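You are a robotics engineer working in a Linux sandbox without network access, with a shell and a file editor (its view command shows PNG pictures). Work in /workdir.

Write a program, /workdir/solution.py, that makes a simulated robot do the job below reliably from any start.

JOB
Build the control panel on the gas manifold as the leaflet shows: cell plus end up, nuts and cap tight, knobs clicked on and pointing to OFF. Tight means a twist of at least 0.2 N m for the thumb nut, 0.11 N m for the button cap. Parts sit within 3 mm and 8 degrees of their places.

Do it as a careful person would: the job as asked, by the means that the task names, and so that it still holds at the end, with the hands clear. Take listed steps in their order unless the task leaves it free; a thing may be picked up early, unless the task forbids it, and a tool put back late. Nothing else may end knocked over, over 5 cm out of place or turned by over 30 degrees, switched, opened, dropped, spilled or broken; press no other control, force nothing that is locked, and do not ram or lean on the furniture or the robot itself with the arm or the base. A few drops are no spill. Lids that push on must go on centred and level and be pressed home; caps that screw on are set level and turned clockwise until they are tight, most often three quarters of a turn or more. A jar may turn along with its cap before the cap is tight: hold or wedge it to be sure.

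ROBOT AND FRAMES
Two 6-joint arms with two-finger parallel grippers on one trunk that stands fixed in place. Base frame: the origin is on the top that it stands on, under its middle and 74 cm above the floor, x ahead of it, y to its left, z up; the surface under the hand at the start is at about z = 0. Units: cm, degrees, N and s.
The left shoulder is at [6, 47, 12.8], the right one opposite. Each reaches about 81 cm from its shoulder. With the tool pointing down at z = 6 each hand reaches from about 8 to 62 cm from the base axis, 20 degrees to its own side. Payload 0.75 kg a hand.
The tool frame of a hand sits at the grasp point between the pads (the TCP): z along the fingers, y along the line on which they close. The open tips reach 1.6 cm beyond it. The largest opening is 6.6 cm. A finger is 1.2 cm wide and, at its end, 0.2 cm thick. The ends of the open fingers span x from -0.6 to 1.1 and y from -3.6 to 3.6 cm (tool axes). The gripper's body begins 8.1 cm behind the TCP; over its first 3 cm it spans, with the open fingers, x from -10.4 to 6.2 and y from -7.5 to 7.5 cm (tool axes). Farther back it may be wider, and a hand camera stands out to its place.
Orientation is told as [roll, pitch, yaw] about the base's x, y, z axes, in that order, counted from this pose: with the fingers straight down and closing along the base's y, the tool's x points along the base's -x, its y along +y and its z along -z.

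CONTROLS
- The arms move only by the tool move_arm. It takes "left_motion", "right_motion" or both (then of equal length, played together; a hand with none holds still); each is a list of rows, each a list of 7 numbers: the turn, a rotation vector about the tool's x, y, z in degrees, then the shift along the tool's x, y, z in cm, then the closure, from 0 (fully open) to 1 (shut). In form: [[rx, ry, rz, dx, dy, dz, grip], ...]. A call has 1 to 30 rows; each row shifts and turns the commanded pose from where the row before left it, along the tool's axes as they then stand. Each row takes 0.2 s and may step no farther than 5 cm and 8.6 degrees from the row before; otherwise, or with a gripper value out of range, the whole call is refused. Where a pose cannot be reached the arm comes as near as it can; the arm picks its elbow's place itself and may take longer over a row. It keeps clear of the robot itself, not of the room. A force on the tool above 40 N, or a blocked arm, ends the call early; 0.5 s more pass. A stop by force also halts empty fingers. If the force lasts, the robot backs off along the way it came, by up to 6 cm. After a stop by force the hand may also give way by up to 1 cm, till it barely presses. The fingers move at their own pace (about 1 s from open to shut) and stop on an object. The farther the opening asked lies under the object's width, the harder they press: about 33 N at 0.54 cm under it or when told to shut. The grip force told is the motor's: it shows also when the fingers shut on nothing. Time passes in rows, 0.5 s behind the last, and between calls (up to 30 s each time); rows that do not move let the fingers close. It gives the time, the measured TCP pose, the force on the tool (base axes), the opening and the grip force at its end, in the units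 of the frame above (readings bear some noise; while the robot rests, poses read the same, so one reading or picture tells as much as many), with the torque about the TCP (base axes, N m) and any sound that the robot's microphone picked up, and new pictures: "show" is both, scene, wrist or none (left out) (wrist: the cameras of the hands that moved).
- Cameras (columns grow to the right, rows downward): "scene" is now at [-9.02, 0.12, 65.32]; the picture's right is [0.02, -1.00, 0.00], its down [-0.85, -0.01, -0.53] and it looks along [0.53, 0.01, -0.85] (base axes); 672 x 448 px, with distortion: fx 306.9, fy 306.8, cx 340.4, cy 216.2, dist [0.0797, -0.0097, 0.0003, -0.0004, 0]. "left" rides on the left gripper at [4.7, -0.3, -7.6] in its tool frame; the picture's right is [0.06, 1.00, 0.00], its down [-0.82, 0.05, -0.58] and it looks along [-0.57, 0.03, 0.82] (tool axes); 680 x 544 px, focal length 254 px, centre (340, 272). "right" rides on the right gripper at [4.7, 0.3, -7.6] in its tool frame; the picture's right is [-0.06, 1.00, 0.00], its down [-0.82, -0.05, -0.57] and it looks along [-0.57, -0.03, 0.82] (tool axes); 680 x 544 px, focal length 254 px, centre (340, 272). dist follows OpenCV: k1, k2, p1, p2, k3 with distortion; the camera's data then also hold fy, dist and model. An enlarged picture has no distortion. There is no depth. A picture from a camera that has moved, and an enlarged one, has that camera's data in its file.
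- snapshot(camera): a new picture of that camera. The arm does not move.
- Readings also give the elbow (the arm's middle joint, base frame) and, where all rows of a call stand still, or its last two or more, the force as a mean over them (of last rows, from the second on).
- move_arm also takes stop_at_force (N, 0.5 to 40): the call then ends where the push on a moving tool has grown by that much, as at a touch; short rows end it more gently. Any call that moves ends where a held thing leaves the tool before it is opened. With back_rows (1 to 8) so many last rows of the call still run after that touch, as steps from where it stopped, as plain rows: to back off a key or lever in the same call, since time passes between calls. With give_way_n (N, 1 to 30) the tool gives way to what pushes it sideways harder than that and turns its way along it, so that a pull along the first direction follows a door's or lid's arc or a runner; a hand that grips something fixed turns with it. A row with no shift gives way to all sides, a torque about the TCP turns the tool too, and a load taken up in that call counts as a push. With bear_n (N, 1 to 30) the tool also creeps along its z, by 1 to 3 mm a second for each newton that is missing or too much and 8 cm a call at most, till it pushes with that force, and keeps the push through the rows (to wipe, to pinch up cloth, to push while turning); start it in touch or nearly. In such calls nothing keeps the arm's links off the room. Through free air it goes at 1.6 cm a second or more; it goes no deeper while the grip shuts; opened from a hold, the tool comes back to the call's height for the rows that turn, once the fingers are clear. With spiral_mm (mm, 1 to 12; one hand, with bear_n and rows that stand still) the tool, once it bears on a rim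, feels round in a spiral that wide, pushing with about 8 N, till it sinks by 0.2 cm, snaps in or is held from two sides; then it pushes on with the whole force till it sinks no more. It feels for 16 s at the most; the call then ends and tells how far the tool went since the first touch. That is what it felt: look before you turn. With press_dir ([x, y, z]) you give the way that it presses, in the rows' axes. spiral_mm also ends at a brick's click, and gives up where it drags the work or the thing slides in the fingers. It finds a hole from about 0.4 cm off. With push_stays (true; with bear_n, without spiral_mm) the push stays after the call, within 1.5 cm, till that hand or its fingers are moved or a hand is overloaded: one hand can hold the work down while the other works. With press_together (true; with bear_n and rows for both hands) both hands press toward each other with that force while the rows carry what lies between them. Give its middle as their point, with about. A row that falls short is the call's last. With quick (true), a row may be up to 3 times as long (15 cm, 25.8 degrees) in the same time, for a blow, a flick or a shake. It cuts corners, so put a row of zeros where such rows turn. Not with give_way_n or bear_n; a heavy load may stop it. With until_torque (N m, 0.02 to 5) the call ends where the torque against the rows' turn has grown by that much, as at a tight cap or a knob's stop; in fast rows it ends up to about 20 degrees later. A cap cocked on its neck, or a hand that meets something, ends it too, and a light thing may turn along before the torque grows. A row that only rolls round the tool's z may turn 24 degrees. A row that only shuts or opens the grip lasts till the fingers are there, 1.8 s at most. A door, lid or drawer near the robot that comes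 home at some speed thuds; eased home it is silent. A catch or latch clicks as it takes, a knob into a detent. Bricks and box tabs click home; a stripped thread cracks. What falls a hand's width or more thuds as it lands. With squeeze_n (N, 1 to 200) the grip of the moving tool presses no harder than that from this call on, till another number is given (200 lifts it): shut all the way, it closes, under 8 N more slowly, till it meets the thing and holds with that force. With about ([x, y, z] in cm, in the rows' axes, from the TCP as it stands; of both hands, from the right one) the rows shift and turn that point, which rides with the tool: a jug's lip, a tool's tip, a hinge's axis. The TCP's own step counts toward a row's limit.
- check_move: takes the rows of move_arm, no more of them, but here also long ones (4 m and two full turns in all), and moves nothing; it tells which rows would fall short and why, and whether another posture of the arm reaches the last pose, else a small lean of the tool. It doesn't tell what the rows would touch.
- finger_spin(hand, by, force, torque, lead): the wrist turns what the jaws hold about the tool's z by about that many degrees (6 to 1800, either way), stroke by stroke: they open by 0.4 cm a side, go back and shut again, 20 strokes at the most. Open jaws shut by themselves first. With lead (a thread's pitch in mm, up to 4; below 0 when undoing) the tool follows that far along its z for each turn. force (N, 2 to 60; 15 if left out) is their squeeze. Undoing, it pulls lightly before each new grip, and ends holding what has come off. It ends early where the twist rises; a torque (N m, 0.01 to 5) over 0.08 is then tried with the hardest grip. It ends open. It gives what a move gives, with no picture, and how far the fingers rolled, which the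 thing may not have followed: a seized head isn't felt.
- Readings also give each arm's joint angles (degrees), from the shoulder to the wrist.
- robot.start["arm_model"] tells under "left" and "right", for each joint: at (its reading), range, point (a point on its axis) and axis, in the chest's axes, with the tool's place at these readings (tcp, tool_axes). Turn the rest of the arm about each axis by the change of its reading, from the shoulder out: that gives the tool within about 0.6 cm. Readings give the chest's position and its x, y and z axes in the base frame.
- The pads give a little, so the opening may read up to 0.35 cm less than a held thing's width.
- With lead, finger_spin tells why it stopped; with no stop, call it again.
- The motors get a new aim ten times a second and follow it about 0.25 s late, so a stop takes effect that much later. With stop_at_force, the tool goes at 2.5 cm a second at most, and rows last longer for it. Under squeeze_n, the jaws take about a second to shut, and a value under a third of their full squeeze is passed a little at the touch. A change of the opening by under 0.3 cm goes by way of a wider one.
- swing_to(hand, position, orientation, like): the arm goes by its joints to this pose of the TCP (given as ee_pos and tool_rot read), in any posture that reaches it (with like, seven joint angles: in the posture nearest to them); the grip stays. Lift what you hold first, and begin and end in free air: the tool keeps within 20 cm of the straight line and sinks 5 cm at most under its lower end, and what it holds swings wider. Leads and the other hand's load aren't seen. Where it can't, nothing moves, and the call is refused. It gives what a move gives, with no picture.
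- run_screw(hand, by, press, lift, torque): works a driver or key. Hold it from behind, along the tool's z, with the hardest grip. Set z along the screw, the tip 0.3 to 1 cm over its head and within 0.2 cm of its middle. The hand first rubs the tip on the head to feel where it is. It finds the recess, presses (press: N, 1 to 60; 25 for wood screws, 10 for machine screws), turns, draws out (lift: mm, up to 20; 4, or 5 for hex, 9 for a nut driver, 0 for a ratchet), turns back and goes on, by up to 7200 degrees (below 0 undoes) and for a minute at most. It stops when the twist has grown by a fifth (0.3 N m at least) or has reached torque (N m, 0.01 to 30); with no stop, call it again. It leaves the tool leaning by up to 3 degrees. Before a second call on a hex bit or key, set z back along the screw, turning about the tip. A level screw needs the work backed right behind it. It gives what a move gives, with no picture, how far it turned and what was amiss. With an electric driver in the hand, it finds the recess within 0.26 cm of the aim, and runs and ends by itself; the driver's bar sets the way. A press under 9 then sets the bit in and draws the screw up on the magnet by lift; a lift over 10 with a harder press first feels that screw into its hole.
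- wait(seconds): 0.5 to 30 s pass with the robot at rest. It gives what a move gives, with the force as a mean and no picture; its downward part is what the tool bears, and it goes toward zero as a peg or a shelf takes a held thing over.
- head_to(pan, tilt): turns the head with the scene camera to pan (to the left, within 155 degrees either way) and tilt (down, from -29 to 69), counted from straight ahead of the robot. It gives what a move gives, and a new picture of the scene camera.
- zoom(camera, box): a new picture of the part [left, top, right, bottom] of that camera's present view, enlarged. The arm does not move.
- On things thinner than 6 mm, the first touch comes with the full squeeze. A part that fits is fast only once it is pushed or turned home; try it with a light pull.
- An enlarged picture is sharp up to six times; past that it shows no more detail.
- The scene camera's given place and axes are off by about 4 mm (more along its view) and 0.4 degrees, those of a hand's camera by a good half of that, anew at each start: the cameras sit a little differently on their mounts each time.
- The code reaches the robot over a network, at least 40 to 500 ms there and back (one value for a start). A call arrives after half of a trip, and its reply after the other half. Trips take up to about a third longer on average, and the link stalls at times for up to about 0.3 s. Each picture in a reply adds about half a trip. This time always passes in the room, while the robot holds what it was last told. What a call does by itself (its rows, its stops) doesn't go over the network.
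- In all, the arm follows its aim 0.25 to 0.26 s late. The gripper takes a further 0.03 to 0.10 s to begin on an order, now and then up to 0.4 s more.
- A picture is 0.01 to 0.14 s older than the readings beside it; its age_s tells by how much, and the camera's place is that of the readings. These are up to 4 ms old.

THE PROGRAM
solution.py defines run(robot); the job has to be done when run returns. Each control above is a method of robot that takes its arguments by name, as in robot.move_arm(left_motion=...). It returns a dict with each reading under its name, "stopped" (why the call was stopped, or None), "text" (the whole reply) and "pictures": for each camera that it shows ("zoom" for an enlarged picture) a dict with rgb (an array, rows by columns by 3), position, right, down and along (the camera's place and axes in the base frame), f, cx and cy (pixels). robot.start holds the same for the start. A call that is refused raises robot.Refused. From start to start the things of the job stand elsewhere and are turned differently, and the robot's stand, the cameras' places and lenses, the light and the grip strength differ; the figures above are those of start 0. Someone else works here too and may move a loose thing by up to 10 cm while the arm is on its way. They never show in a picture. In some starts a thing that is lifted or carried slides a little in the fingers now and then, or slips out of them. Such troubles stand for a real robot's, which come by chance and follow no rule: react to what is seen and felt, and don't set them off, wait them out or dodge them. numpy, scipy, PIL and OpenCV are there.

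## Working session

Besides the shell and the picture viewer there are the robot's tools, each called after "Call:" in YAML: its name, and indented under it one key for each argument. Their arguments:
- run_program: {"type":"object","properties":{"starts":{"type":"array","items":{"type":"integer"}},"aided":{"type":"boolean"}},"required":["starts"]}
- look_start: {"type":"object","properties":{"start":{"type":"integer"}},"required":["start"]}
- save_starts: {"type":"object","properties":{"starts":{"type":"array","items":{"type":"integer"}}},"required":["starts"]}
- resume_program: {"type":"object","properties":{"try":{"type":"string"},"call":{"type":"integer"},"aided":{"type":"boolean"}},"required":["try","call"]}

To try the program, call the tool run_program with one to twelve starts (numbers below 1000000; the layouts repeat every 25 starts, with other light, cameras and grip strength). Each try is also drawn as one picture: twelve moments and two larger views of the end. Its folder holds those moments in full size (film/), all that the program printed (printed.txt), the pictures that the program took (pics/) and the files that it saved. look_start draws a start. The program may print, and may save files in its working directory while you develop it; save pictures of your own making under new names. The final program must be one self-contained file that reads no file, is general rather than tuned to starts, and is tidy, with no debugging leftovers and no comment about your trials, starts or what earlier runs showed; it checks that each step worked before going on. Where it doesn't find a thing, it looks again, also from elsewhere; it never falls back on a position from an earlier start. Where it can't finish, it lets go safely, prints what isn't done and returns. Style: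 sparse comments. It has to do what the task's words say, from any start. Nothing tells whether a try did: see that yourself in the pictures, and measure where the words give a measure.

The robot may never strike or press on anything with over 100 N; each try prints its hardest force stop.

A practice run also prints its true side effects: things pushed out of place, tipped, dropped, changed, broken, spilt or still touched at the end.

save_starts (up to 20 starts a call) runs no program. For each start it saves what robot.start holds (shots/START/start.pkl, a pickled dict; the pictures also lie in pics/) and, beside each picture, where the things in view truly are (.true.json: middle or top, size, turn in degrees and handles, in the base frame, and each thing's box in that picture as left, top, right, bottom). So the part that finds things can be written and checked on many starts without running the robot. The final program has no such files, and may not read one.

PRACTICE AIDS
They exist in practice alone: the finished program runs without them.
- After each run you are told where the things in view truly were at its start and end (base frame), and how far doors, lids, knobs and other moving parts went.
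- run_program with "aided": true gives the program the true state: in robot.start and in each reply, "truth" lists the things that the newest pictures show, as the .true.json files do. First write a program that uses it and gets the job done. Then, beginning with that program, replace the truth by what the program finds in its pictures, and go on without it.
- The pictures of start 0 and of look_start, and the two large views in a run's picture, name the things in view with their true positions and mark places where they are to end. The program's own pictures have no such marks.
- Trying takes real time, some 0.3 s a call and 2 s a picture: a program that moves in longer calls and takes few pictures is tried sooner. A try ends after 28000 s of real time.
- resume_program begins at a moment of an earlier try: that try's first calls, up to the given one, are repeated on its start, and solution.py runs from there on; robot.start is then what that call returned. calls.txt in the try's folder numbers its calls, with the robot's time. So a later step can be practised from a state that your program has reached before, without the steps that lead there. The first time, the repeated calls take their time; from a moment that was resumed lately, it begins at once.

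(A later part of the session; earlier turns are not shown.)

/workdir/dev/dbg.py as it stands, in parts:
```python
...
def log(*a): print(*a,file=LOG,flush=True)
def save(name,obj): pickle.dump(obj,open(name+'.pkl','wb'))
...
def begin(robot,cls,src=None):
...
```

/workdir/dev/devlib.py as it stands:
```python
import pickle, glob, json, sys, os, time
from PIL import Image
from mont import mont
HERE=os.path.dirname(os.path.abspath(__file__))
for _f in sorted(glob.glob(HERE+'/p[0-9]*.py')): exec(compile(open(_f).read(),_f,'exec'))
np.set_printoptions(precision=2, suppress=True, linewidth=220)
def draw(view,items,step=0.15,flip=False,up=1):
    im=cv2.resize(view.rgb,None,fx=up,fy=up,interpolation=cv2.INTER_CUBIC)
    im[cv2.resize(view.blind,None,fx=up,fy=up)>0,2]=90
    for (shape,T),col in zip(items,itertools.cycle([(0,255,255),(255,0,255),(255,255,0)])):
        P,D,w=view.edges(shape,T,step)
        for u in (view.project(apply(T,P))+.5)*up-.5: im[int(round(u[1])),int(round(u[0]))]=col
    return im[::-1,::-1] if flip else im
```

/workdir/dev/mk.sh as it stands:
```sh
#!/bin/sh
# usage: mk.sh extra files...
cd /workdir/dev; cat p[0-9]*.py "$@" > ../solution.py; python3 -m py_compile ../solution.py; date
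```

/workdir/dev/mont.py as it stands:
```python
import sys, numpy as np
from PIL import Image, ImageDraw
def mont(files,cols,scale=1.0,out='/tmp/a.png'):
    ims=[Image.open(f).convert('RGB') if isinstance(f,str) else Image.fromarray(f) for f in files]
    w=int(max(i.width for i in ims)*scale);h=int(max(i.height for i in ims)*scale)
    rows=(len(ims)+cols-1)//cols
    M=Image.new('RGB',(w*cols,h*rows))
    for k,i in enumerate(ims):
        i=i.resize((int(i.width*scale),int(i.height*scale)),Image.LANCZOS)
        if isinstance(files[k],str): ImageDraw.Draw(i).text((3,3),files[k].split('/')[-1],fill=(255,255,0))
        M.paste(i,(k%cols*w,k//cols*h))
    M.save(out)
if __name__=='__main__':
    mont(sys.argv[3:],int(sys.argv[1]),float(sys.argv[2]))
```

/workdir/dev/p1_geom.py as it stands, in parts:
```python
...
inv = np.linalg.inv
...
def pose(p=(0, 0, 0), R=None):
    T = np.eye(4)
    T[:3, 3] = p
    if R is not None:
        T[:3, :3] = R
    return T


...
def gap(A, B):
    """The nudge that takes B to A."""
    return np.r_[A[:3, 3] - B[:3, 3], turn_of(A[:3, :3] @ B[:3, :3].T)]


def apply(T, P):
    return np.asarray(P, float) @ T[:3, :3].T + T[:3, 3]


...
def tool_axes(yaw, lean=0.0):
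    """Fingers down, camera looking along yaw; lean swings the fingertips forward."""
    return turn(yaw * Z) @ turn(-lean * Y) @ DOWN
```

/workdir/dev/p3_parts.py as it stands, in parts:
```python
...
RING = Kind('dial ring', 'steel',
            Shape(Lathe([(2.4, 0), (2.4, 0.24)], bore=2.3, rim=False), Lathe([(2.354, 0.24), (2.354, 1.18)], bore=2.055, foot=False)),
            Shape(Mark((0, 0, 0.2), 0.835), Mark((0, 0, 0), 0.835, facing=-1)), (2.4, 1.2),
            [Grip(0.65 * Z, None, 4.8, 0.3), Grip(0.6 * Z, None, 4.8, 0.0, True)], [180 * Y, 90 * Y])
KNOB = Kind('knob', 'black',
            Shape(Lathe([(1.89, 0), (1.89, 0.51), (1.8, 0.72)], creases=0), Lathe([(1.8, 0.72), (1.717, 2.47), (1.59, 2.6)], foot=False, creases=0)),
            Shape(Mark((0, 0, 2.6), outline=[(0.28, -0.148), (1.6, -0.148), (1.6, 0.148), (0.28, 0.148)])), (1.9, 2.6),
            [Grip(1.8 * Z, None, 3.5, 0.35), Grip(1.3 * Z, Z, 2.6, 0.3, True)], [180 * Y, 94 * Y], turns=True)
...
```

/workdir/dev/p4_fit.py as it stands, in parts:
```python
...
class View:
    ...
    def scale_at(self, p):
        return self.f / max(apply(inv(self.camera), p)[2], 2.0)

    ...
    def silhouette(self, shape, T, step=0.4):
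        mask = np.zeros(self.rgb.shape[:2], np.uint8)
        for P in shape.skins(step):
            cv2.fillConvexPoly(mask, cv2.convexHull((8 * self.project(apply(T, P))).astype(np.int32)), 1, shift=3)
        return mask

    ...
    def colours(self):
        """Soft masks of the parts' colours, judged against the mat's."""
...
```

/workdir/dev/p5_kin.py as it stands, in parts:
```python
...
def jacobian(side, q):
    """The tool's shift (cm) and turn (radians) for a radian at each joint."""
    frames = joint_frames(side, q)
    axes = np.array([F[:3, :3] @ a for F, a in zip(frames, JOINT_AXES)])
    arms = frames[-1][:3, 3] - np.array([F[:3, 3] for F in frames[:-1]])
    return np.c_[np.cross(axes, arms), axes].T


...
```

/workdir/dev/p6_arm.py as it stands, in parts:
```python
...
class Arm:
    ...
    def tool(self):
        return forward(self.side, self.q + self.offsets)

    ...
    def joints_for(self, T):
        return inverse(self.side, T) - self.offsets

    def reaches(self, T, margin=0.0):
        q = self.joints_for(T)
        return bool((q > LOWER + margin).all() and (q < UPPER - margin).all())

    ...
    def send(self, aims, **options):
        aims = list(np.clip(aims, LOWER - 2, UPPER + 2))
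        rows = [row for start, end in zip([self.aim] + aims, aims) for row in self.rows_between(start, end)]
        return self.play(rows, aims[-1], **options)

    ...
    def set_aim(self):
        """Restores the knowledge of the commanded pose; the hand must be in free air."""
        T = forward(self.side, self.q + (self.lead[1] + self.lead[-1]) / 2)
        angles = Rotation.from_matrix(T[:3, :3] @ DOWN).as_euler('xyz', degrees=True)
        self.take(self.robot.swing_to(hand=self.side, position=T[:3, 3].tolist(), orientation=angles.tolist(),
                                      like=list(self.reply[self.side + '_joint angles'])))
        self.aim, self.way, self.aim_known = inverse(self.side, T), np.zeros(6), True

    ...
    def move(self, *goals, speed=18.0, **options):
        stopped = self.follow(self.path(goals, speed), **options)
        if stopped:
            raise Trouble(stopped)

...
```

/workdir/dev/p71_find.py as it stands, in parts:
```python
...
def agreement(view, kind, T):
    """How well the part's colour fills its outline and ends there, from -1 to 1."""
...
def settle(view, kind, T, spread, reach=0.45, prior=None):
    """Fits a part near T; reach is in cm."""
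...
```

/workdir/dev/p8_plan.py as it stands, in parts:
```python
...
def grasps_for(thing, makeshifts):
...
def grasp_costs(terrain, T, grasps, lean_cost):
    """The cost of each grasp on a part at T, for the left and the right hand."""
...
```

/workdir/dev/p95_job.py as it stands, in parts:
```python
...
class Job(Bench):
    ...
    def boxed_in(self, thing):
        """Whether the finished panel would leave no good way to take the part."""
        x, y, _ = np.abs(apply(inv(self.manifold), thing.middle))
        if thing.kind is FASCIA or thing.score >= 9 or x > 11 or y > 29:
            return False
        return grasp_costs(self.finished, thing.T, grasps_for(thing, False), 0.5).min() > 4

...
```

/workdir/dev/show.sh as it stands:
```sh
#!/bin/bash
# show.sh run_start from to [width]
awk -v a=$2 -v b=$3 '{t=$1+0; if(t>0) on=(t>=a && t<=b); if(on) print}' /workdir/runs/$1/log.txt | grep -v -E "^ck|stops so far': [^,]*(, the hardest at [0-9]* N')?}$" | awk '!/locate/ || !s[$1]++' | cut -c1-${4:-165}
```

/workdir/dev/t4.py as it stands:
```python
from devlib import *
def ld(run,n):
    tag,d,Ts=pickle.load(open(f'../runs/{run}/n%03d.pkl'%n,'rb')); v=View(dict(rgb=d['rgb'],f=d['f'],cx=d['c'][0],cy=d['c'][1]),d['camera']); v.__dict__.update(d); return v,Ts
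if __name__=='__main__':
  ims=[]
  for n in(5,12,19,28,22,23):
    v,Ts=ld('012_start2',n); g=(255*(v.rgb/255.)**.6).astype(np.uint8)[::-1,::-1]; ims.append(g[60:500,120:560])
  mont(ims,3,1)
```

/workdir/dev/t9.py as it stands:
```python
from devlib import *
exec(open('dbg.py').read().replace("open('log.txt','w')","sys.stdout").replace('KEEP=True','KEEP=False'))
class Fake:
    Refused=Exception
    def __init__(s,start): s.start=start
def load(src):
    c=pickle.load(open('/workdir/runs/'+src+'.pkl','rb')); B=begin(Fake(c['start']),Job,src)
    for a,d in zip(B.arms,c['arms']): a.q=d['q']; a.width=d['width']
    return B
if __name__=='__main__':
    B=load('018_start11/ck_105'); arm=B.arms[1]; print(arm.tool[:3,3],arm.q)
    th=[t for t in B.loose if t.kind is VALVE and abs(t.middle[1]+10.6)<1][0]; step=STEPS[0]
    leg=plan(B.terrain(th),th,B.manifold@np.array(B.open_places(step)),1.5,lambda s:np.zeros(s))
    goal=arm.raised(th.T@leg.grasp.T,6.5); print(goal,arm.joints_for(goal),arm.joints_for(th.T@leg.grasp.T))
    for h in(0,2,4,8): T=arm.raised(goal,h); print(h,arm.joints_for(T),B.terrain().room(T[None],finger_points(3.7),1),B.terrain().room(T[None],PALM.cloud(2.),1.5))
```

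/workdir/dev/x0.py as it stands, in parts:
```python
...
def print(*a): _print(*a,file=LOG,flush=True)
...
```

```bash
cd /workdir/dev; python mont.py 3 0.6 ../runs/020_start8/n088.jpg ../runs/020_start8/n093.jpg ../runs/020_start0/n128.jpg ../runs/020_start6/n049.jpg ../runs/020_start10/n003.jpg ../runs/020_start10/n004.jpg; ./show.sh 020_start9 1585 1700 200; cat > t16.py <<'EOF'
from t9 import *
import glob
f=sorted(glob.glob('../runs/020_start9/ck_*.pkl'),key=lambda f:int(f.split('_')[-1][:-4]))
B=load('020_start9/'+f[0].split('/')[-1][:-4])
for t in B.loose:
    if t.kind is KNOB: print(t.middle,apply(inv(B.manifold),t.middle),B.boxed_in(t),grasp_costs(B.finished,t.T,grasps_for(t,False),0.5).min())
B=load('020_start9/'+f[-1].split('/')[-1][:-4]); print([(t.kind.name,t.middle,t.T[2,2],t.score) for t in B.loose])
EOF
python t16.py
```

```text
1598.7     lowered [-0.01 -0.01 -0.19  0.78  0.09  0.33] [-0.3  0.1 11. ] 10
1598.7 #177 hand 0.96 [ 0.01 -0.   -0.01  0.18  0.1   0.02] 4.52
1598.7     inserted dial ring [-0.01 -0.01 -0.18  0.58  0.03  0.31] []
1598.7 #178 hand 0.96 [ 0.   -0.   -0.    0.03  0.01  0.  ] 4.52
1602.8 #179 fitted dial ring 0.93 [-0.06  0.08 -0.23  0.24 -0.14  0.02]
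1608.6     PLAN knob left [47.1   8.18  1.3 ] 1.0 -> None cost 0.7 width 3.5 lean 0
1616.4 #180 look knob 1.25 [ 0.3   0.04  0.03 -0.    0.   -4.57]
1616.4     TROUBLE the knob is not where it was
   LOOSE [('knob', 37, 25, 1.8), ('cap', 43, -42, 1.8), ('knob', 43, 43, 1.8), ('knob', 51, 2, 1.7), ('cell', 50, -16, 1.6), ('knob', 15, -43, 1.3, -0.1)]
1628.8 #181 scene
1628.8     PLAN knob left [37.31 25.03  1.3 ] 1.0 -> None cost 0.4 width 3.5 lean 8
1640.9 #182 look knob 1.76 [ 0.02  0.12  0.01 -0.   -0.    0.38]
1645.0 #183 look knob 1.69 [ 0.   -0.   -0.04 -0.   -0.   -0.24]
1654.4     grip [ 0.09 -0.02 -0.26] 3.44 33.3 [-0.4  2.1  2.4]
1655.8 #184 hand 0.94 [-0.06  0.04 -0.23 -1.84 -3.68  3.53] 3.44
1660.4 #185 hand 0.96 [-0.01  0.   -0.01  0.02 -0.09  0.04] 3.44
1660.4 #186 site 0.52 [-0.    0.    0.07 -0.16 -0.11 -0.23]
1663.5 #187 hand 0.95 [-0.   -0.    0.    0.11  0.02 -0.09] 3.44
1679.5     lowered [ 0.02 -0.03 -0.07 -0.15  0.06  0.64] [-3.2  0.3 15.2] 11
1679.5     inserted knob [ 0.02 -0.03 -0.07 -0.15  0.06  0.64] ['snap']
1684.1 #188 fitted knob 0.9 [-0.05  0.07 -0.01 -0.85  0.83 -0.69]
1684.1     PLAN knob left [43.44 43.46  1.3 ] 1.0 -> None cost 0.3 width 3.5 lean 0
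1688.8 #189 look knob 1.78 [ 0.01  0.01 -0.01 -0.   -0.   -0.97]
1692.3 #190 look knob 1.74 [-0.01  0.01  0.01 -0.   -0.    0.17]
[37.31 25.03  1.3 ] [-2.85 24.7   1.3 ] False 0.044725509661499074
[47.16  8.2   1.3 ] [6.79 7.75 1.3 ] False 0.08364885198589214
[43.44 43.46  1.3 ] [ 3.49 43.05  1.3 ] False 0.04333770690244935
[50.68  1.58  1.3 ] [10.24  1.08  1.3 ] False 0.6654643116946701
[('button cap', array([ 42.54, -42.2 ,   1.17]), np.float64(0.9999999999999366), np.float64(1.838542688549973)), ('cell', array([ 49.57, -16.15,   2.5 ]), np.float64(0.9999999999988447), np.float64(1.6815006173018254)), ('knob', array([ 15.17, -42.62,   1.79]), np.float64(-0.06975642908311816), np.float64(1.2734917038526292))]
```

View /tmp/a.png

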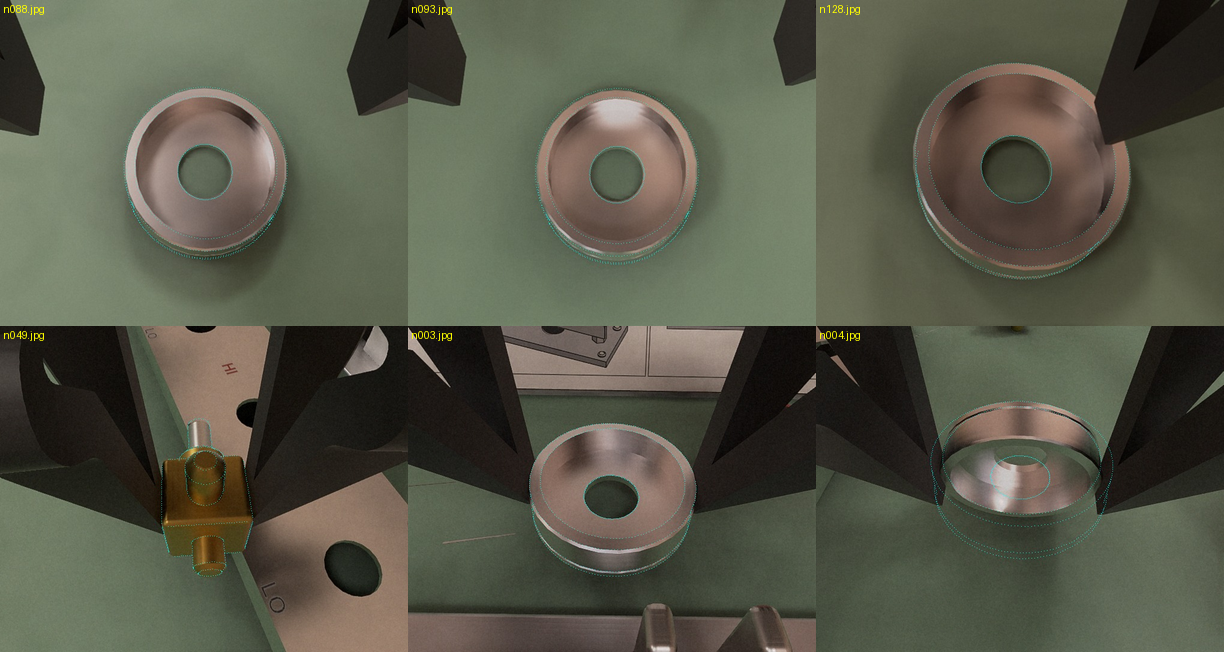

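```bash
cd /workdir/dev; cat > t17.py <<'EOF'
from t4 import *
for n in (127,128):
    v,Ts=ld('020_start0',n); print(n,v.q,(inv(v.tool)@Ts[0])[:3,3],v.tool[:3,3],v.width)
for run,n in (('020_start8',88),('020_start8',93),('020_start9',180),('020_start0',128),('020_start8',97)):
    v,Ts=ld(run,n); kind=KNOB if n==180 else RING
    m=v.silhouette(kind.body,Ts[0])>0
    r,g,b=cv2.split(np.log((cv2.GaussianBlur(v.rgb.astype(np.float32),(0,0),1)+4)/v.mat))
    print(run,n,v.mat,[np.percentile(x[m],[10,50,90]).round(2) for x in ((r+g+b)/3,r-g,g-b)],agreement(v,kind,Ts[0]),v.colours()[kind.colour][m].mean(),[np.percentile(x[~m],[30,50,70]).round(2) for x in ((r+g+b)/3,r-g,g-b)])
EOF
python t17.py; grep -A12 "1370.3" ../runs/020_start0/calls.txt | head -12; grep -o "('fascia[^)]*)" ../runs/020_start6/log.txt; grep PLAN ../runs/020_start6/log.txt | head -12 | cut -c1-160;  python mont.py 2 0.7 ../runs/020_start9/n180.jpg ../runs/020_start6/n051.jpg ../runs/020_start0/n127.jpg ../runs/020_start6/n050.jpg
```

```text
127 [ 67.04  42.12  58.85  -0.05  78.99 -17.1 ] [-0.13  0.12  9.57] [25.17 -0.25  9.44] 6.1
128 [ 68.38  47.4   61.39   0.91  73.47 -17.54] [ 0.42 -1.46  3.62] [23.81  0.4   3.5 ] 6.1
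020_start8 88 [116. 128. 102.] [array([-0.32,  0.01,  0.31]), array([0.04, 0.24, 0.3 ]), array([-0.18, -0.15, -0.05])] 0.8354284 0.86099565 [array([-0.15, -0.01,  0.1 ]), array([0.01, 0.01, 0.02]), array([-0.05, -0.04, -0.03])]
020_start8 93 [116. 128. 102.] [array([-0.27, -0.03,  0.26]), array([0.01, 0.29, 0.31]), array([-0.15, -0.11, -0.03])] 0.84420997 0.8508627 [array([-0.09, -0.04,  0.02]), array([-0.01, -0.01,  0.  ]), array([-0.03, -0.02, -0.02])]
020_start9 180 [ 99. 114.  91.] [array([-1.06, -0.57, -0.39]), array([0.2 , 0.22, 0.24]), array([-0.17, -0.16, -0.05])] 0.29953647 0.47579637 [array([-0.61, -0.3 , -0.01]), array([0.03, 0.04, 0.1 ]), array([-0.04, -0.02, -0.01])]
020_start0 128 [ 99. 104.  79.] [array([-0.43, -0.19,  0.2 ]), array([0.04, 0.28, 0.32]), array([-0.17, -0.13, -0.03])] 0.73443913 0.8513876 [array([-0.22, -0.12, -0.04]), array([0.01, 0.02, 0.03]), array([-0.05, -0.04, -0.03])]
020_start8 97 [116. 128. 102.] [array([-0.36, -0.11,  0.33]), array([0.02, 0.29, 0.32]), array([-0.16, -0.11, -0.04])] 0.8014759 0.85701334 [array([-0.2 , -0.12, -0.02]), array([0.  , 0.01, 0.02]), array([-0.04, -0.03, -0.02])]
693 1370.3 s move_arm
694 1375.8 s move_arm
695 1376.2 s zoom
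696 1381.5 s move_arm
697 1381.9 s zoom
698 1384.4 s move_arm
699 1386.1 s move_arm
700 1387.4 s move_arm
701 1389.7 s move_arm
702 1395.4 s move_arm
703 1395.8 s zoom
704 1396.4 s zoom
 341.6     PLAN valve right [  7.09 -28.95   2.6 ] 1.0 -> None cost 0.7 width 2.4 lean 0
 380.2     PLAN valve right [ 35.47 -38.95   2.6 ] 1.0 -> None cost 1.2 width 2.4 lean 15
 431.9     PLAN valve left [44.15 -5.49  2.6 ] 1.0 -> None cost 3.4 width 2.4 lean 23
 487.5     PLAN valve right [ 24.62 -35.72   1.12] 0.0 -> (array([21.23, -2.61,  1.12]), np.float64(0.0)) cost 10.4 width 2.4 lean 0
 568.0     PLAN valve right [19.46  0.2   1.12] 0.0 -> (array([ 14.74, -25.13,   1.12]), np.float64(0.0)) cost 13.7 width 3.8 lean 0
 617.1     PLAN valve right [ 12.9  -23.33   1.07] 0.0 -> (array([14.9, 13.3,  0. ]), np.float64(1.0)) cost 8.3 width 3.8 lean 37
 665.4     PLAN valve left [14.88 13.65  2.6 ] 1.0 -> None cost 0.7 width 2.4 lean 0
 732.4     PLAN fascia right [25.78  3.12  0.8 ] 1.0 -> None cost 0.1 width 6.0 lean 0
 777.5     PLAN thumb nut right [ 37.78 -21.2    0.85] 1.0 -> None cost 0.1 width 2.5 lean 0
 944.2     PLAN thumb nut right [ 51.5  -26.87   0.85] 1.0 -> (array([21.9, -0.1,  0. ]), np.float64(1.0)) cost 5.3 width 2.5 lean 0
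 981.2     PLAN thumb nut left [22.01 -0.52  0.94] 1.0 -> None cost 0.1 width 2.5 lean 0
1185.6     PLAN thumb nut left [34.98 23.71  6.34] 0.9 -> None cost 0.6 width 2.5 lean 19
```

View /tmp/a.png

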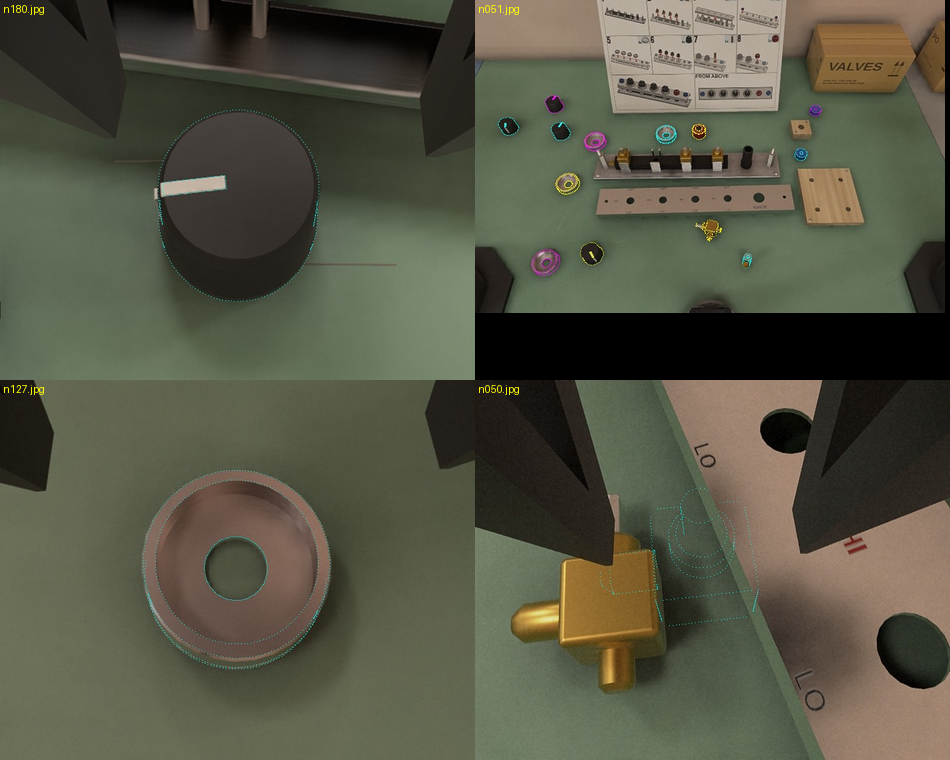

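```bash
cd /workdir/dev; cat > t18.py <<'EOF'
from t4 import *
import glob
for s in range(12):
  for side in (0,1):
    L=[]
    for f in sorted(glob.glob(f'../runs/020_start{s}/ck_*.pkl'),key=lambda f:int(f.split('_')[-1][:-4])):
        a=pickle.load(open(f,'rb'))['arms'][side]; L.append(np.r_[a['lead'][1],a['lead'][-1]])
    L=np.array(L); print(s,side,'max',L.max(0).round(1),'min',L.min(0).round(1))
for f in ('ck_693',):
    c=pickle.load(open('../runs/020_start0/'+f+'.pkl','rb')); a=c['arms'][1]; print(a['aim']-a['q'],a['way'],a['lead'],a['aim_known'])
for run,n in (('020_start8',88),('020_start8',93),('020_start8',97)):
    v,Ts=ld(run,n)
    for sp in ([1,1,.15,.01,.01,10],[1,1,.5,.01,.01,10],[1,1,.5,3,3,10]):
        f=settle(v,RING,Ts[0],sp); print(n,round(f.share,2),gap(f.T,Ts[0]),v.scale_at(Ts[0][:3,3]))
EOF
python t18.py; head -40 ../runs/020_start6/log.txt | awk '!/locate/ || !s[$1]++' | cut -c1-170; ./show.sh 020_start6 700 735
```

```text
0 0 max [0.5 1.1 1.8 0.4 0.7 1.4 0.2 1.  1.  0.5 0.3 1. ] min [-0.2 -1.2 -1.1 -0.2 -0.7  0.  -0.3 -2.8 -1.3 -0.3 -0.9 -0.4]
0 1 max [0.3 2.3 0.9 0.2 0.9 0.5 1.2 0.1 0.3 0.1 1.  2.2] min [-0.4 -1.7 -2.5 -0.5 -0.4 -0.  -0.1 -2.4 -1.4 -0.4 -0.6 -0.3]
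1 0 max [ 0.1  0.5  0.1  0.3  1.3  0.3 -0.1 -0.8 -0.5 -0.2  0.8 -0.1] min [-0.5 -1.1 -1.   0.1  0.  -0.3 -0.3 -2.7 -1.7 -0.2 -0.1 -0.5]
1 1 max [ 0.3  1.1  0.1  0.2  0.5  1.1  0.8 -0.8 -0.2 -0.1  0.1  1.1] min [ 0.2 -1.3 -0.3 -0.3 -0.1  0.1 -0.1 -1.4 -0.9 -0.4 -0.2 -0.2]
2 0 max [ 0.3  1.2  0.7  0.4  0.7  1.   0.1 -0.4  0.2  0.3  0.1  0.4] min [-0.1 -0.9 -0.3 -0.2 -0.1 -0.2 -0.2 -1.8 -1.2 -0.2 -0.6 -0.4]
2 1 max [ 0.2  0.9  0.4  0.2  0.8  0.4  0.1 -0.1 -0.3  0.4  0.5  0.6] min [-0.5 -0.8 -0.5 -0.2  0.1  0.1 -0.2 -1.  -0.9 -0.  -0.3 -0.2]
3 0 max [ 0.4  1.   1.3  0.5  0.6  1.   0.2 -0.2  1.5  0.7  0.   0.6] min [-0.3 -1.6 -0.8  0.1 -0.9 -0.7 -0.4 -2.5 -1.2 -0.2 -0.9 -0.6]
3 1 max [ 0.1  1.1  0.4  0.2  0.3  0.6  0.8 -0.5 -0.1  0.4 -0.1  0.9] min [-0.4 -0.6 -0.3 -0.4 -0.1  0.  -0.3 -1.7 -0.9 -0.9 -0.6 -0.4]
4 0 max [0.3 1.2 1.5 0.5 0.4 1.4 0.4 0.1 1.2 0.8 0.1 0.8] min [-0.4 -1.7 -0.1  0.  -0.7 -0.5 -0.4 -2.3 -1.5 -0.2 -0.9 -0.6]
4 1 max [ 0.2  1.9  0.5  0.3  1.2  0.6  0.8 -0.7 -0.3  0.2  0.7  1.2] min [-0.3 -0.9 -1.4 -0.7 -0.2 -0.3 -0.4 -2.2 -1.7 -0.5 -0.6 -0.5]
5 0 max [ 0.4  1.8  1.8  0.6  0.4  2.4  0.2  0.3  1.6  0.8 -0.1  1.3] min [-0.6 -1.8 -0.3 -0.1 -0.9 -0.8 -0.2 -1.7 -1.  -0.3 -1.  -0.6]
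5 1 max [ 0.2  0.9  0.4  0.2  0.3  1.1  0.2 -0.8 -0.5  0.1  0.3  0.6] min [-0.  -0.5 -0.2 -0.1 -0.2  0.  -0.4 -2.5 -1.  -0.3 -0.5 -0.4]
6 0 max [ 0.1  1.1  0.6  1.4  0.9  0.7 -0.   0.3 -0.   1.3  0.5  0.9] min [-0.7 -0.8 -0.8 -0.3 -0.1 -1.  -0.4 -1.8 -1.4 -0.3 -0.5 -0.6]
6 1 max [ 0.2  0.9  0.8  0.3  0.6  0.7  0.5 -0.4 -0.3  0.   0.   0.5] min [-0.1 -0.4 -0.4 -0.2 -0.3  0.3 -0.2 -2.4 -1.4 -0.7 -0.9 -0.3]
7 0 max [0.2 2.  1.6 0.3 0.5 0.9 0.3 0.6 3.2 0.9 0.2 0.9] min [-0.9 -3.5 -0.5 -0.4 -1.6 -0.6 -0.3 -2.1 -0.8 -0.2 -1.  -0.8]
7 1 max [ 0.2  1.3  1.   0.3  0.5  0.8  0.8 -0.2 -0.1  0.3  0.1  1.4] min [-0.2 -2.1 -0.7 -0.3  0.   0.1 -0.2 -1.7 -1.3 -0.3 -0.8 -0.5]
8 0 max [0.2 0.7 2.2 0.3 0.4 0.5 0.1 0.4 1.2 0.4 0.1 0.1] min [-0.6 -1.6 -0.1 -0.4 -0.4 -0.5 -0.3 -2.3 -0.7 -0.2 -1.3 -1. ]
8 1 max [ 0.2  0.8  0.6  0.2  0.6  0.5  0.8 -0.1  0.2  0.2  0.3  1.4] min [-0.  -2.7 -0.4 -1.6 -0.5  0.  -0.1 -2.  -1.  -0.6 -0.5 -0.3]
9 0 max [0.2 1.4 1.1 0.7 0.8 2.3 0.2 1.2 3.2 1.  0.9 1.8] min [-1.1 -2.4 -1.  -0.2 -1.   0.1 -0.5 -2.2 -0.9 -0.1 -0.7 -0.4]
9 1 max [ 0.1  1.2  0.5  0.2  1.3  0.8  1.6 -0.3 -0.6  0.   0.8  2.3] min [ 0.1 -0.8 -1.5 -0.8  0.1  0.1 -0.2 -2.1 -2.2 -1.1 -0.3 -0.2]
10 0 max [ 0.2  1.1  0.7  0.7  0.5  0.6  0.3 -0.   0.7  0.5  0.1 -0.1] min [-0.5 -2.  -0.2  0.1 -0.4 -0.7 -0.4 -1.9 -1.  -0.2 -0.6 -0.7]
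10 1 max [ 0.2  1.   1.1  0.6  0.2  1.   0.4 -0.5  0.5  0.5  0.1  0.9] min [ 0.  -1.7 -0.1 -0.2  0.   0.2 -0.1 -1.9 -0.7 -0.1 -0.9 -0.2]
11 0 max [0.1 0.9 0.9 0.2 0.2 0.8 0.2 0.3 1.1 0.7 0.1 0.8] min [-0.9 -1.7 -0.9 -0.4 -0.8 -0.6 -0.1 -1.9 -0.9 -0.2 -0.5 -0.3]
11 1 max [ 0.2  1.1  0.3  0.2  0.5  0.6  0.8 -0.6 -0.4  0.2 -0.1  1.3] min [ 0.1 -0.8 -0.1 -0.6 -0.5 -0.1 -0.3 -1.9 -1.3 -0.4 -0.6 -0.2]
  43.4     calibrated left True 7 [ 1.26 -0.47  0.74 -3.34  1.1  -2.43]
  83.9     calibrated right True 7 [ 1.02  0.25  0.47 -1.32 -1.85  3.19]
   LOOSE [('nut', 38, -21, 1.9), ('nut', 51, -27, 1.9), ('cap', 45, 3, 1.8), ('knob', 45, 36, 1.8), ('knob', 54, 40, 1.8), ('knob', 14, 23, 1.8), ('knob', 46, 50, 1.8), (
 170.1 #001 locate fascia 0.0 [36.57 -8.51  3.37] [0.14 0.02 0.99] 1.67
 199.1 #004 locate fascia 0.0 [ 28.54 -11.85   3.93] [0.14 0.01 0.99] 2.38
 232.1 #007 locate fascia 0.0 [28.16  6.32  4.3 ] [0.14 0.   0.99] 2.95
 260.6 #010 locate fascia 0.0 [28.23 12.86  4.43] [0.15 0.01 0.99] 2.82
 290.2 #013 locate fascia 0.0 [33.18 11.98  2.58] [-0.16  0.01  0.99] 1.03
 319.8 #016 locate fascia 0.0 [34.   19.6   3.64] [-0.05 -0.01  1.  ] 2.39
ck 108
 341.6     PLAN valve right [  7.09 -28.95   2.6 ] 1.0 -> None cost 0.7 width 2.4 lean 0
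 345.6 #019 look valve 1.71 [ 0.2   0.33 -0.07  0.    0.    0.01]
 349.8 #020 look valve 1.73 [-0.03 -0.02  0.    0.    0.   -0.1 ]
 353.4     grip [ 0.02 -0.04 -0.06] 2.33 26.0 [ 0.6 -0.4  7.3]
 354.9 #021 hand 0.9 [-0.03  0.   -0.02 -0.12 -0.13 -0.03] 2.33
 361.9 #022 hand 0.88 [ 0.01 -0.01 -0.03  0.14 -0.02  0.08] 2.33
 361.9 #023 site 0.78 [-0.1   0.    0.02  0.05 -0.11  0.07]
 366.1 #024 hand 0.85 [-0.   -0.    0.02  0.07  0.22 -0.05] 2.33
 375.4     lowered [ 0.02  0.   -0.2   0.29 -0.13 -0.07] [-1.6 -0.3 14.5] 8
 375.4 #025 hand 0.88 [ 0.02  0.01  0.   -0.15  0.37 -0.06] 2.33
 375.4     inserted valve [ 0.05 -0.01 -0.2   0.14 -0.5  -0.01] []
 375.4 #026 hand 0.89 [-0.    0.   -0.   -0.04 -0.13 -0.08] 2.33
 380.2 #027 fitted valve 0.88 [ 0.05 -0.01 -0.22  0.25  0.3  -0.07]
ck 136
 380.2     PLAN valve right [ 35.47 -38.95   2.6 ] 1.0 -> None cost 1.2 width 2.4 lean 15
 389.1 #028 look valve 1.74 [ 0.15  0.2  -0.29 -0.    0.    0.97]
 393.3 #029 look valve 1.82 [-0.03  0.01  0.07 -0.    0.    0.02]
 398.3     grip [-0.1  0.1 -0.1] 2.33 26.2 [1.7 0.6 4.8]
 701.4     lowered [ 0.03 -0.07  0.75  0.15  0.24  0.13] [-4.3  4.5 18.3] 6
 701.4 #071 hand 0.96 [-0.07  0.   -0.   -0.06 -1.27  0.24] 2.33
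       call 304 move_arm {'bear_n': 10, 'spiral_mm': 3} {'the left tool went since the first touch': [-0.15, -0.01, -0.03]}
 722.4     lowered [-0.02 -0.11 -0.02  0.69 -2.47  0.03] [ 5.4  6.6 14.2] 3
 722.4     inserted valve [-0.02 -0.11 -0.02  0.69 -2.47  0.03] []
 722.4 #072 hand 0.9 [ 0.06 -0.01 -0.03  0.28  1.43 -0.22] 2.33
 725.8 #073 fitted valve 0.9 [-0.06 -0.04 -0.06 -0.01  0.33  3.34]
 732.4     PLAN fascia right [25.78  3.12  0.8 ] 1.0 -> None cost 0.1 width 6.0 lean 0Traceback (most recent call last):
  File "/workdir/dev/t18.py", line 10, in <module>
    c=pickle.load(open('../runs/020_start0/'+f+'.pkl','rb')); a=c['arms'][1]; print(a['aim']-a['q'],a['way'],a['lead'],a['aim_known'])
                  ~~~~^^^^^^^^^^^^^^^^^^^^^^^^^^^^^^^^^^^^^
FileNotFoundError: [Errno 2] No such file or directory: '../runs/020_start0/ck_693.pkl'
```

```bash
cd /workdir/dev; cat > e8.py <<'EOF'
def run(robot):
    B=begin(robot,Job); rng=np.random.default_rng(1)
    out=[]
    for arm,s in zip(B.arms,(1,-1)):
        arm.set_aim(); arm.move(pose((27,47*s,26),tool_axes(0)))
    for arm,s in zip(B.arms,(1,-1)):
        arm.move(pose((27,30*s,20),tool_axes(0)))
        for x,y,z in ((25,30,16),(30,15,15),(30,0,14),(22,-4,14),(34,5,14),(18,25,15),(36,30,15)):
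            T=pose((x,y*s,z),tool_axes(rng.uniform(-60,60),rng.uniform(0,10)))
            if not arm.reaches(T,3): continue
            arm.move(T); q0=arm.joints_for(T)
            for k in range(5):
                if k: 
                    goal=q0+rng.choice([-1,1],6)*(2.2,2.6,2.2,2,2,2)+(0,-1,0,0,0,0); a0=arm.aim.copy()
                    arm.send([a0+(goal-a0)*t for t in (.3,.7,1,1)])
                out.append((arm.side,arm.aim.copy(),arm.q.copy(),arm.force.copy(),np.array(arm.reply[arm.side+'_torque']),np.array(arm.reply[arm.side+'_joint angles']),arm.aim_known,k))
        log(arm.reply['text'])
        arm.move(pose((27,47*s,26),tool_axes(0)))
    save('data',out)
EOF
./mk.sh dbg.py e8.py
```

```text
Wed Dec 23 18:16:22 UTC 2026
```

Call:
run_program:
  starts: [0,7]

```text
start 0: the program ran to its end; ended at 148 s after 78 calls; force stops 0; side effects: none; picture: runs/022_start0/film.png
truly, at the start (base frame, cm): panel fascia middle [14.6, -3.3, 0.9], turned -97.0 degrees; gas valve middle [29.7, -10.2, 2.6], turned 29.0 degrees; dial ring middle [48.1, -1.5, 0.6], turned -49.0 degrees; gas valve middle [45.7, -28.6, 2.6], turned -113.0 degrees; dial ring middle [28.7, 38.8, 0.6], turned 140.0 degrees; gas valve middle [48.4, -10.0, 2.6], turned -171.0 degrees; dial ring middle [59.1, 33.2, 0.6], turned -121.0 degrees; gas valve middle [42.1, -38.2, 2.6], turned -78.0 degrees; dial ring middle [17.1, 22.0, 0.6], turned 159.0 degrees; igniter cell middle [52.5, -39.4, 2.5], turned 121.0 degrees; valve knob middle [48.1, 19.9, 1.3], turned -12.0 degrees; valve knob middle [45.3, 45.2, 1.3], turned -44.0 degrees; valve knob middle [46.7, 33.0, 1.3], turned 67.0 degrees; valve knob middle [35.0, 26.2, 1.3], turned -170.0 degrees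; thumb nut middle [48.4, -16.6, 0.9], turned 50.0 degrees; thumb nut middle [30.5, -44.3, 0.9], turned -135.0 degrees
truly, at the end (base frame, cm): panel fascia middle [14.6, -3.3, 0.9], turned -97.0 degrees; gas valve middle [29.7, -10.2, 2.6], turned 29.0 degrees; dial ring middle [48.1, -1.5, 0.6], turned -49.0 degrees; gas valve middle [45.7, -28.6, 2.6], turned -113.0 degrees; dial ring middle [28.7, 38.8, 0.6], turned 140.0 degrees; gas valve middle [48.4, -10.0, 2.6], turned -171.0 degrees; dial ring middle [59.1, 33.2, 0.6], turned -121.0 degrees; gas valve middle [42.1, -38.2, 2.6], turned -78.0 degrees; dial ring middle [17.1, 22.0, 0.6], turned 159.0 degrees; igniter cell middle [52.5, -39.4, 2.5], turned 121.0 degrees; valve knob middle [48.1, 19.9, 1.3], turned -12.0 degrees; valve knob middle [45.3, 45.2, 1.3], turned -44.0 degrees; valve knob middle [46.7, 33.0, 1.3], turned 67.0 degrees; valve knob middle [35.0, 26.2, 1.3], turned -170.0 degrees; thumb nut middle [48.4, -16.6, 0.9], turned 50.0 degrees; thumb nut middle [30.5, -44.3, 0.9], turned -135.0 degrees

start 7: the program ran to its end; ended at 138 s after 78 calls; force stops 0; side effects: none; picture: runs/022_start7/film.png
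truly, at the start (base frame, cm): panel fascia middle [17.5, -1.4, 0.9], turned -82.0 degrees; gas valve middle [47.9, 0.5, 2.6], turned 115.0 degrees; dial ring middle [51.2, 47.9, 0.6], turned -135.0 degrees; gas valve middle [30.3, -5.4, 2.6], turned 11.0 degrees; dial ring middle [57.9, 21.9, 0.6], turned 40.0 degrees; gas valve middle [30.1, -41.8, 2.6], turned 136.0 degrees; dial ring middle [17.7, 26.8, 0.6], turned -134.0 degrees; gas valve middle [49.2, -18.4, 2.6], turned -85.0 degrees; dial ring middle [29.3, 21.0, 0.6], turned -115.0 degrees; igniter cell middle [36.0, 3.6, 2.5], turned 110.0 degrees; valve knob middle [36.0, 31.8, 1.3], turned 18.0 degrees; valve knob middle [19.4, 36.7, 1.3], turned 22.0 degrees; valve knob middle [51.2, 30.8, 1.3], turned -124.0 degrees; valve knob middle [28.1, 33.1, 1.3], turned -51.0 degrees; thumb nut middle [39.5, -43.2, 0.9], turned 70.0 degrees; thumb nut middle [28.7, -12.7, 0.9], turned -18.0 degrees
truly, at the end (base frame, cm): panel fascia middle [17.5, -1.4, 0.9], turned -82.0 degrees; gas valve middle [47.9, 0.5, 2.6], turned 115.0 degrees; dial ring middle [51.2, 47.9, 0.6], turned -135.0 degrees; gas valve middle [30.3, -5.4, 2.6], turned 11.0 degrees; dial ring middle [57.9, 21.9, 0.6], turned 40.0 degrees; gas valve middle [30.1, -41.8, 2.6], turned 136.0 degrees; dial ring middle [17.7, 26.8, 0.6], turned -134.0 degrees; gas valve middle [49.2, -18.4, 2.6], turned -85.0 degrees; dial ring middle [29.3, 21.0, 0.6], turned -115.0 degrees; igniter cell middle [36.0, 3.6, 2.5], turned 110.0 degrees; valve knob middle [36.0, 31.8, 1.3], turned 18.0 degrees; valve knob middle [19.4, 36.7, 1.3], turned 22.0 degrees; valve knob middle [51.2, 30.8, 1.3], turned -124.0 degrees; valve knob middle [28.1, 33.1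, 1.3], turned -51.0 degrees; thumb nut middle [39.5, -43.2, 0.9], turned 70.0 degrees; thumb nut middle [28.7, -12.7, 0.9], turned -18.0 degrees
```

```bash
cd /workdir/dev; cat ../runs/022_start0/log.txt | cut -c1-400 | head -24; cat > t19.py <<'EOF'
from devlib import *
for run in ('022_start0','022_start7'):
  D=pickle.load(open(f'../runs/{run}/data.pkl','rb'))
  for side in ('left','right'):
    R=[d for d in D if d[0]==side and d[6]]
    E=np.array([d[1]-d[2] for d in R]); Q=np.array([d[2] for d in R])
    tau=np.array([jacobian(side,d[2]).T@np.r_[d[3]/100,d[4]] for d in R])
    r=30.6*np.sin(np.radians(Q[:,1]))+30*np.sin(np.radians(Q[:,1]+Q[:,2]))
    print(run,side,len(R))
    for j in range(6):
        A=np.c_[tau[:,j],np.ones(len(R))] if j!=1 else np.c_[tau[:,j],np.ones(len(R)),r-40]
        c=np.linalg.lstsq(A,E[:,j],rcond=None)[0]; print('  j',j,c.round(3),'std E %.2f res %.2f tau %.2f'%(E[:,j].std(),(E[:,j]-A@c).std(),tau[:,j].std()))
    if run.endswith('0') and side=='left':
        for d,e,t,rr in list(zip(R,E,tau,r))[:20]: print(d[7],round(rr),e,t, d[5][[0,1,3,4,5,6]]-d[2])
EOF
python t19.py
```

```text
t: 76.8
left_ee_pos: [35.74, 30.82, 15.1]
left_tool_rot: [-2.2, 0.7, 40.6]
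left_force: [2.4, -1.2, 0.2]
left_torque: [0.04, 0.07, 0.01]
left_grip_width: 6.6
left_gripper_force: 0.1
left_joint angles: [27.7, -3.1, 0.0, 108.6, 1.6, 72.8, 67.8]
left_elbow: [9.79, 45.0, 43.08]
right_ee_pos: [26.55, -46.96, 26.2]
right_tool_rot: [0.0, -0.8, -0.2]
right_force: [1.0, 0.3, -0.2]
right_torque: [-0.01, -0.01, 0.0]
right_grip_width: 6.6
right_gripper_force: 0.1
right_joint angles: [0.1, -29.2, 0.0, 111.0, 0.0, 97.4, 0.2]
right_elbow: [-3.41, -47.0, 41.9]
left joints allow a turn about the tool's z of: [240.0, -100.0]
chest position: [-0.0, -0.01, 12.81]
chest axes: [[1.0, 0.0, 0.0], [0.0, 1.0, 0.0], [0.0, 0.0, 1.0]]
head pan, tilt: [1.0, 57.8]
t: 145.5
left_ee_pos: [27.27, 47.08, 26.62]
left_tool_rot: [0.2, -1.7, 0.1]
022_start0 left 35
  j 0 [-0.27 -0.07] std E 0.20 res 0.20 tau 0.18
  j 1 [ 0.21 -0.89 -0.01] std E 0.84 res 0.83 tau 0.48
  j 2 [-0.33 -0.47] std E 0.49 res 0.35 tau 1.03
  j 3 [0.04 0.06] std E 0.17 res 0.17 tau 0.10
  j 4 [-0.01 -0.01] std E 0.27 res 0.27 tau 0.66
  j 5 [-0.2  -0.08] std E 0.28 res 0.28 tau 0.02
0 23 [-0.73 -1.11  0.05  0.36 -0.1  -1.  ] [ 0.   -0.07 -0.87  0.01 -0.4  -0.01] [ 94.44 -11.18  11.2  -14.84   0.01 101.1 ]
1 22 [-0.17 -1.17 -0.04  0.18 -0.15 -0.11] [ 0.    0.13 -0.61  0.04 -0.39  0.  ] [ 98.93 -11.27  11.24 -18.81   0.   105.81]
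2 22 [ 0.39 -1.1  -0.82 -0.24 -0.07  0.2 ] [-0.23  0.38  0.25 -0.17 -0.08  0.02] [ 91.19 -11.2   11.17 -19.63   0.08 106.43]
3 24 [-0.12  0.06 -0.75 -0.02  0.13 -0.06] [-0.1   0.08  0.71 -0.07  0.3   0.03] [ 90.19 -11.25  11.23 -11.11   0.08  97.86]
4 24 [-0.05 -0.2   0.24  0.09 -0.12 -0.  ] [ 0.32 -0.5  -0.68  0.26  0.01 -0.01] [ 90.36 -11.2   11.22 -11.     0.03  98.12]
0 39 [-0.04 -0.17 -0.92 -0.14  0.24  0.63] [ 0.27  0.35  1.15  0.08  0.58 -0.02] [108.59 -11.17  11.18  -4.83   0.11  63.76]
1 38 [-0.12 -2.09 -0.69  0.1   0.   -0.46] [0.01 0.58 0.63 0.02 0.06 0.01] [103.87 -11.2   11.25  -0.63  -0.04  65.55]
2 38 [-0.16 -1.91 -0.65  0.21 -0.34 -0.23] [ 0.03  0.47  0.27 -0.01  0.03 -0.01] [103.82 -11.22  11.09  -8.41   0.12  66.18]
3 38 [-0.14 -1.85 -0.51 -0.04  0.26  0.19] [-0.42  0.23 -0.48 -0.2  -0.52  0.01] [112.64 -11.16  11.13  -8.86   0.12  58.9 ]
4 39 [ 0.07 -0.1  -0.49  0.13 -0.05 -0.  ] [ 0.15 -0.21  0.49  0.08  0.35  0.03] [113.16 -11.21  11.25  -8.59   0.01  66.61]
0 50 [-0.24 -0.26 -0.67  0.18 -0.02  0.11] [0.24 0.76 1.49 0.05 0.87 0.01] [128.2  -11.22  11.19  -7.84   0.09  48.85]
1 50 [-0.21 -0.23 -0.9  -0.06 -0.36 -0.02] [-0.    0.29  1.35 -0.02  1.09 -0.01] [132.81 -11.2   11.07  -4.16   0.21  44.61]
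2 50 [-0.07 -0.26 -0.84  0.28  0.2   0.16] [-0.43  0.63  1.45 -0.26  0.91 -0.03] [133.04 -11.13  11.13 -11.42   0.16  44.89]
3 49 [-0.1  -2.59 -0.05  0.16  0.16 -0.13] [-0.05 -0.45 -1.35  0.03 -0.91 -0.01] [133.02 -11.17  11.12 -11.63   0.12  52.4 ]
4 49 [ 0.   -2.31 -1.49 -0.11  0.23  0.27] [0.33 0.98 0.69 0.1  0.15 0.02] [133.22 -11.18  11.08 -12.2    0.2   45.2 ]
0 52 [-0.33  0.15 -1.62  0.13  0.57 -0.26] [ 0.28  0.99  1.65  0.07  1.09 -0.02] [146.42 -11.21  11.18  -4.65   0.05 169.51]
1 54 [-0.21 -0.4   0.25  0.18 -0.16 -0.17] [ 0.1  -0.27  0.19  0.02  0.3   0.02] [151.04 -11.17  11.06  -8.81   0.14 164.81]
2 54 [ 0.19 -0.5  -0.55 -0.11 -0.02 -0.18] [ 0.07  0.99  1.76  0.02  1.24 -0.  ] [143.04 -11.18  11.06  -1.4    0.18 164.8 ]
3 54 [-0.18 -0.79  0.04  0.26 -0.22 -0.29] [ 0.13 -0.72 -0.99  0.08 -0.54 -0.02] [151.17 -11.27  11.25  -8.63  -0.02 172.59]
4 54 [ 0.15 -0.65 -0.86 -0.03  0.    0.1 ] [-0.21  0.5   0.91 -0.13  0.7  -0.01] [143.   -11.22  11.26  -1.22   0.   173.28]
022_start0 right 35
  j 0 [-0.18  0.11] std E 0.20 res 0.20 tau 0.20
  j 1 [-0.71 -0.89 -0.02] std E 1.04 res 0.96 tau 0.38
  j 2 [-0.26 -0.38] std E 0.45 res 0.40 tau 0.78
  j 3 [-0.04 -0.07] std E 0.16 res 0.16 tau 0.11
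  j 4 [-0.02  0.06] std E 0.24 res 0.24 tau 0.58
  j 5 [-2.16  0.14] std E 0.21 res 0.21 tau 0.02
022_start7 left 35
  j 0 [-0.24 -0.04] std E 0.18 res 0.17 tau 0.22
  j 1 [ 0.01 -0.99 -0.01] std E 0.91 res 0.90 tau 0.40
  j 2 [-0.34 -0.36] std E 0.41 res 0.29 tau 0.85
  j 3 [0.1  0.06] std E 0.14 res 0.14 tau 0.10
  j 4 [0.02 0.06] std E 0.26 res 0.26 tau 0.58
  j 5 [-2.18 -0.05] std E 0.25 res 0.25 tau 0.02
022_start7 right 35
  j 0 [0.02 0.05] std E 0.19 res 0.19 tau 0.21
  j 1 [-0.96 -0.96 -0.01] std E 0.99 res 0.88 tau 0.43
  j 2 [-0.33 -0.28] std E 0.41 res 0.33 tau 0.73
  j 3 [-0.12 -0.12] std E 0.18 res 0.18 tau 0.11
  j 4 [-0.14  0.06] std E 0.31 res 0.30 tau 0.51
  j 5 [-2.35  0.1 ] std E 0.21 res 0.21 tau 0.02
```

```bash
cd /workdir/dev; cat > t19.py <<'EOF'
from devlib import *
rows=[]
for run in ('022_start0','022_start7'):
  D=pickle.load(open(f'../runs/{run}/data.pkl','rb'))
  for a,b in zip(D,D[1:]):
    if b[7]>0: q=b[2]; rows.append(np.r_[b[1]-b[2],b[2]-a[2],30.6*np.sin(np.radians(q[1]))+30*np.sin(np.radians(q[1]+q[2])),q[1]+q[2],b[0]=='left'])
R=np.array(rows)
for j in range(6):
  for w in (-1,1):
    m=R[:,6+j]*w>0.8; A=np.c_[np.ones(m.sum()),R[m,12]-40]; c=np.linalg.lstsq(A,R[m,j],rcond=None)[0]
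    print(j,w,m.sum(),c.round(3),'res',(R[m,j]-A@c).std().round(2),'left/right',R[m&(R[:,14]>0),j].mean().round(2),R[m&(R[:,14]==0),j].mean().round(2))
EOF
python t19.py
```

```text
0 -1 36 [-0.13  0.  ] res 0.15 left/right -0.19 -0.08
0 1 38 [ 0.19 -0.  ] res 0.14 left/right 0.12 0.23
1 -1 31 [-2.13 -0.05] res 0.21 left/right -1.78 -2.17
1 1 30 [-0.12 -0.02] res 0.21 left/right -0.11 -0.13
2 -1 36 [-0.78  0.  ] res 0.3 left/right -0.85 -0.71
2 1 36 [-0.02 -0.  ] res 0.2 left/right 0.04 -0.07
3 -1 42 [-0.14  0.  ] res 0.14 left/right -0.07 -0.21
3 1 30 [0.15 0.  ] res 0.13 left/right 0.2 0.06
4 -1 30 [-0.24  0.  ] res 0.24 left/right -0.23 -0.26
4 1 36 [ 0.22 -0.  ] res 0.18 left/right 0.18 0.27
5 -1 34 [-0.16 -0.  ] res 0.21 left/right -0.25 -0.06
5 1 34 [0.17 0.  ] res 0.18 left/right 0.14 0.21
```

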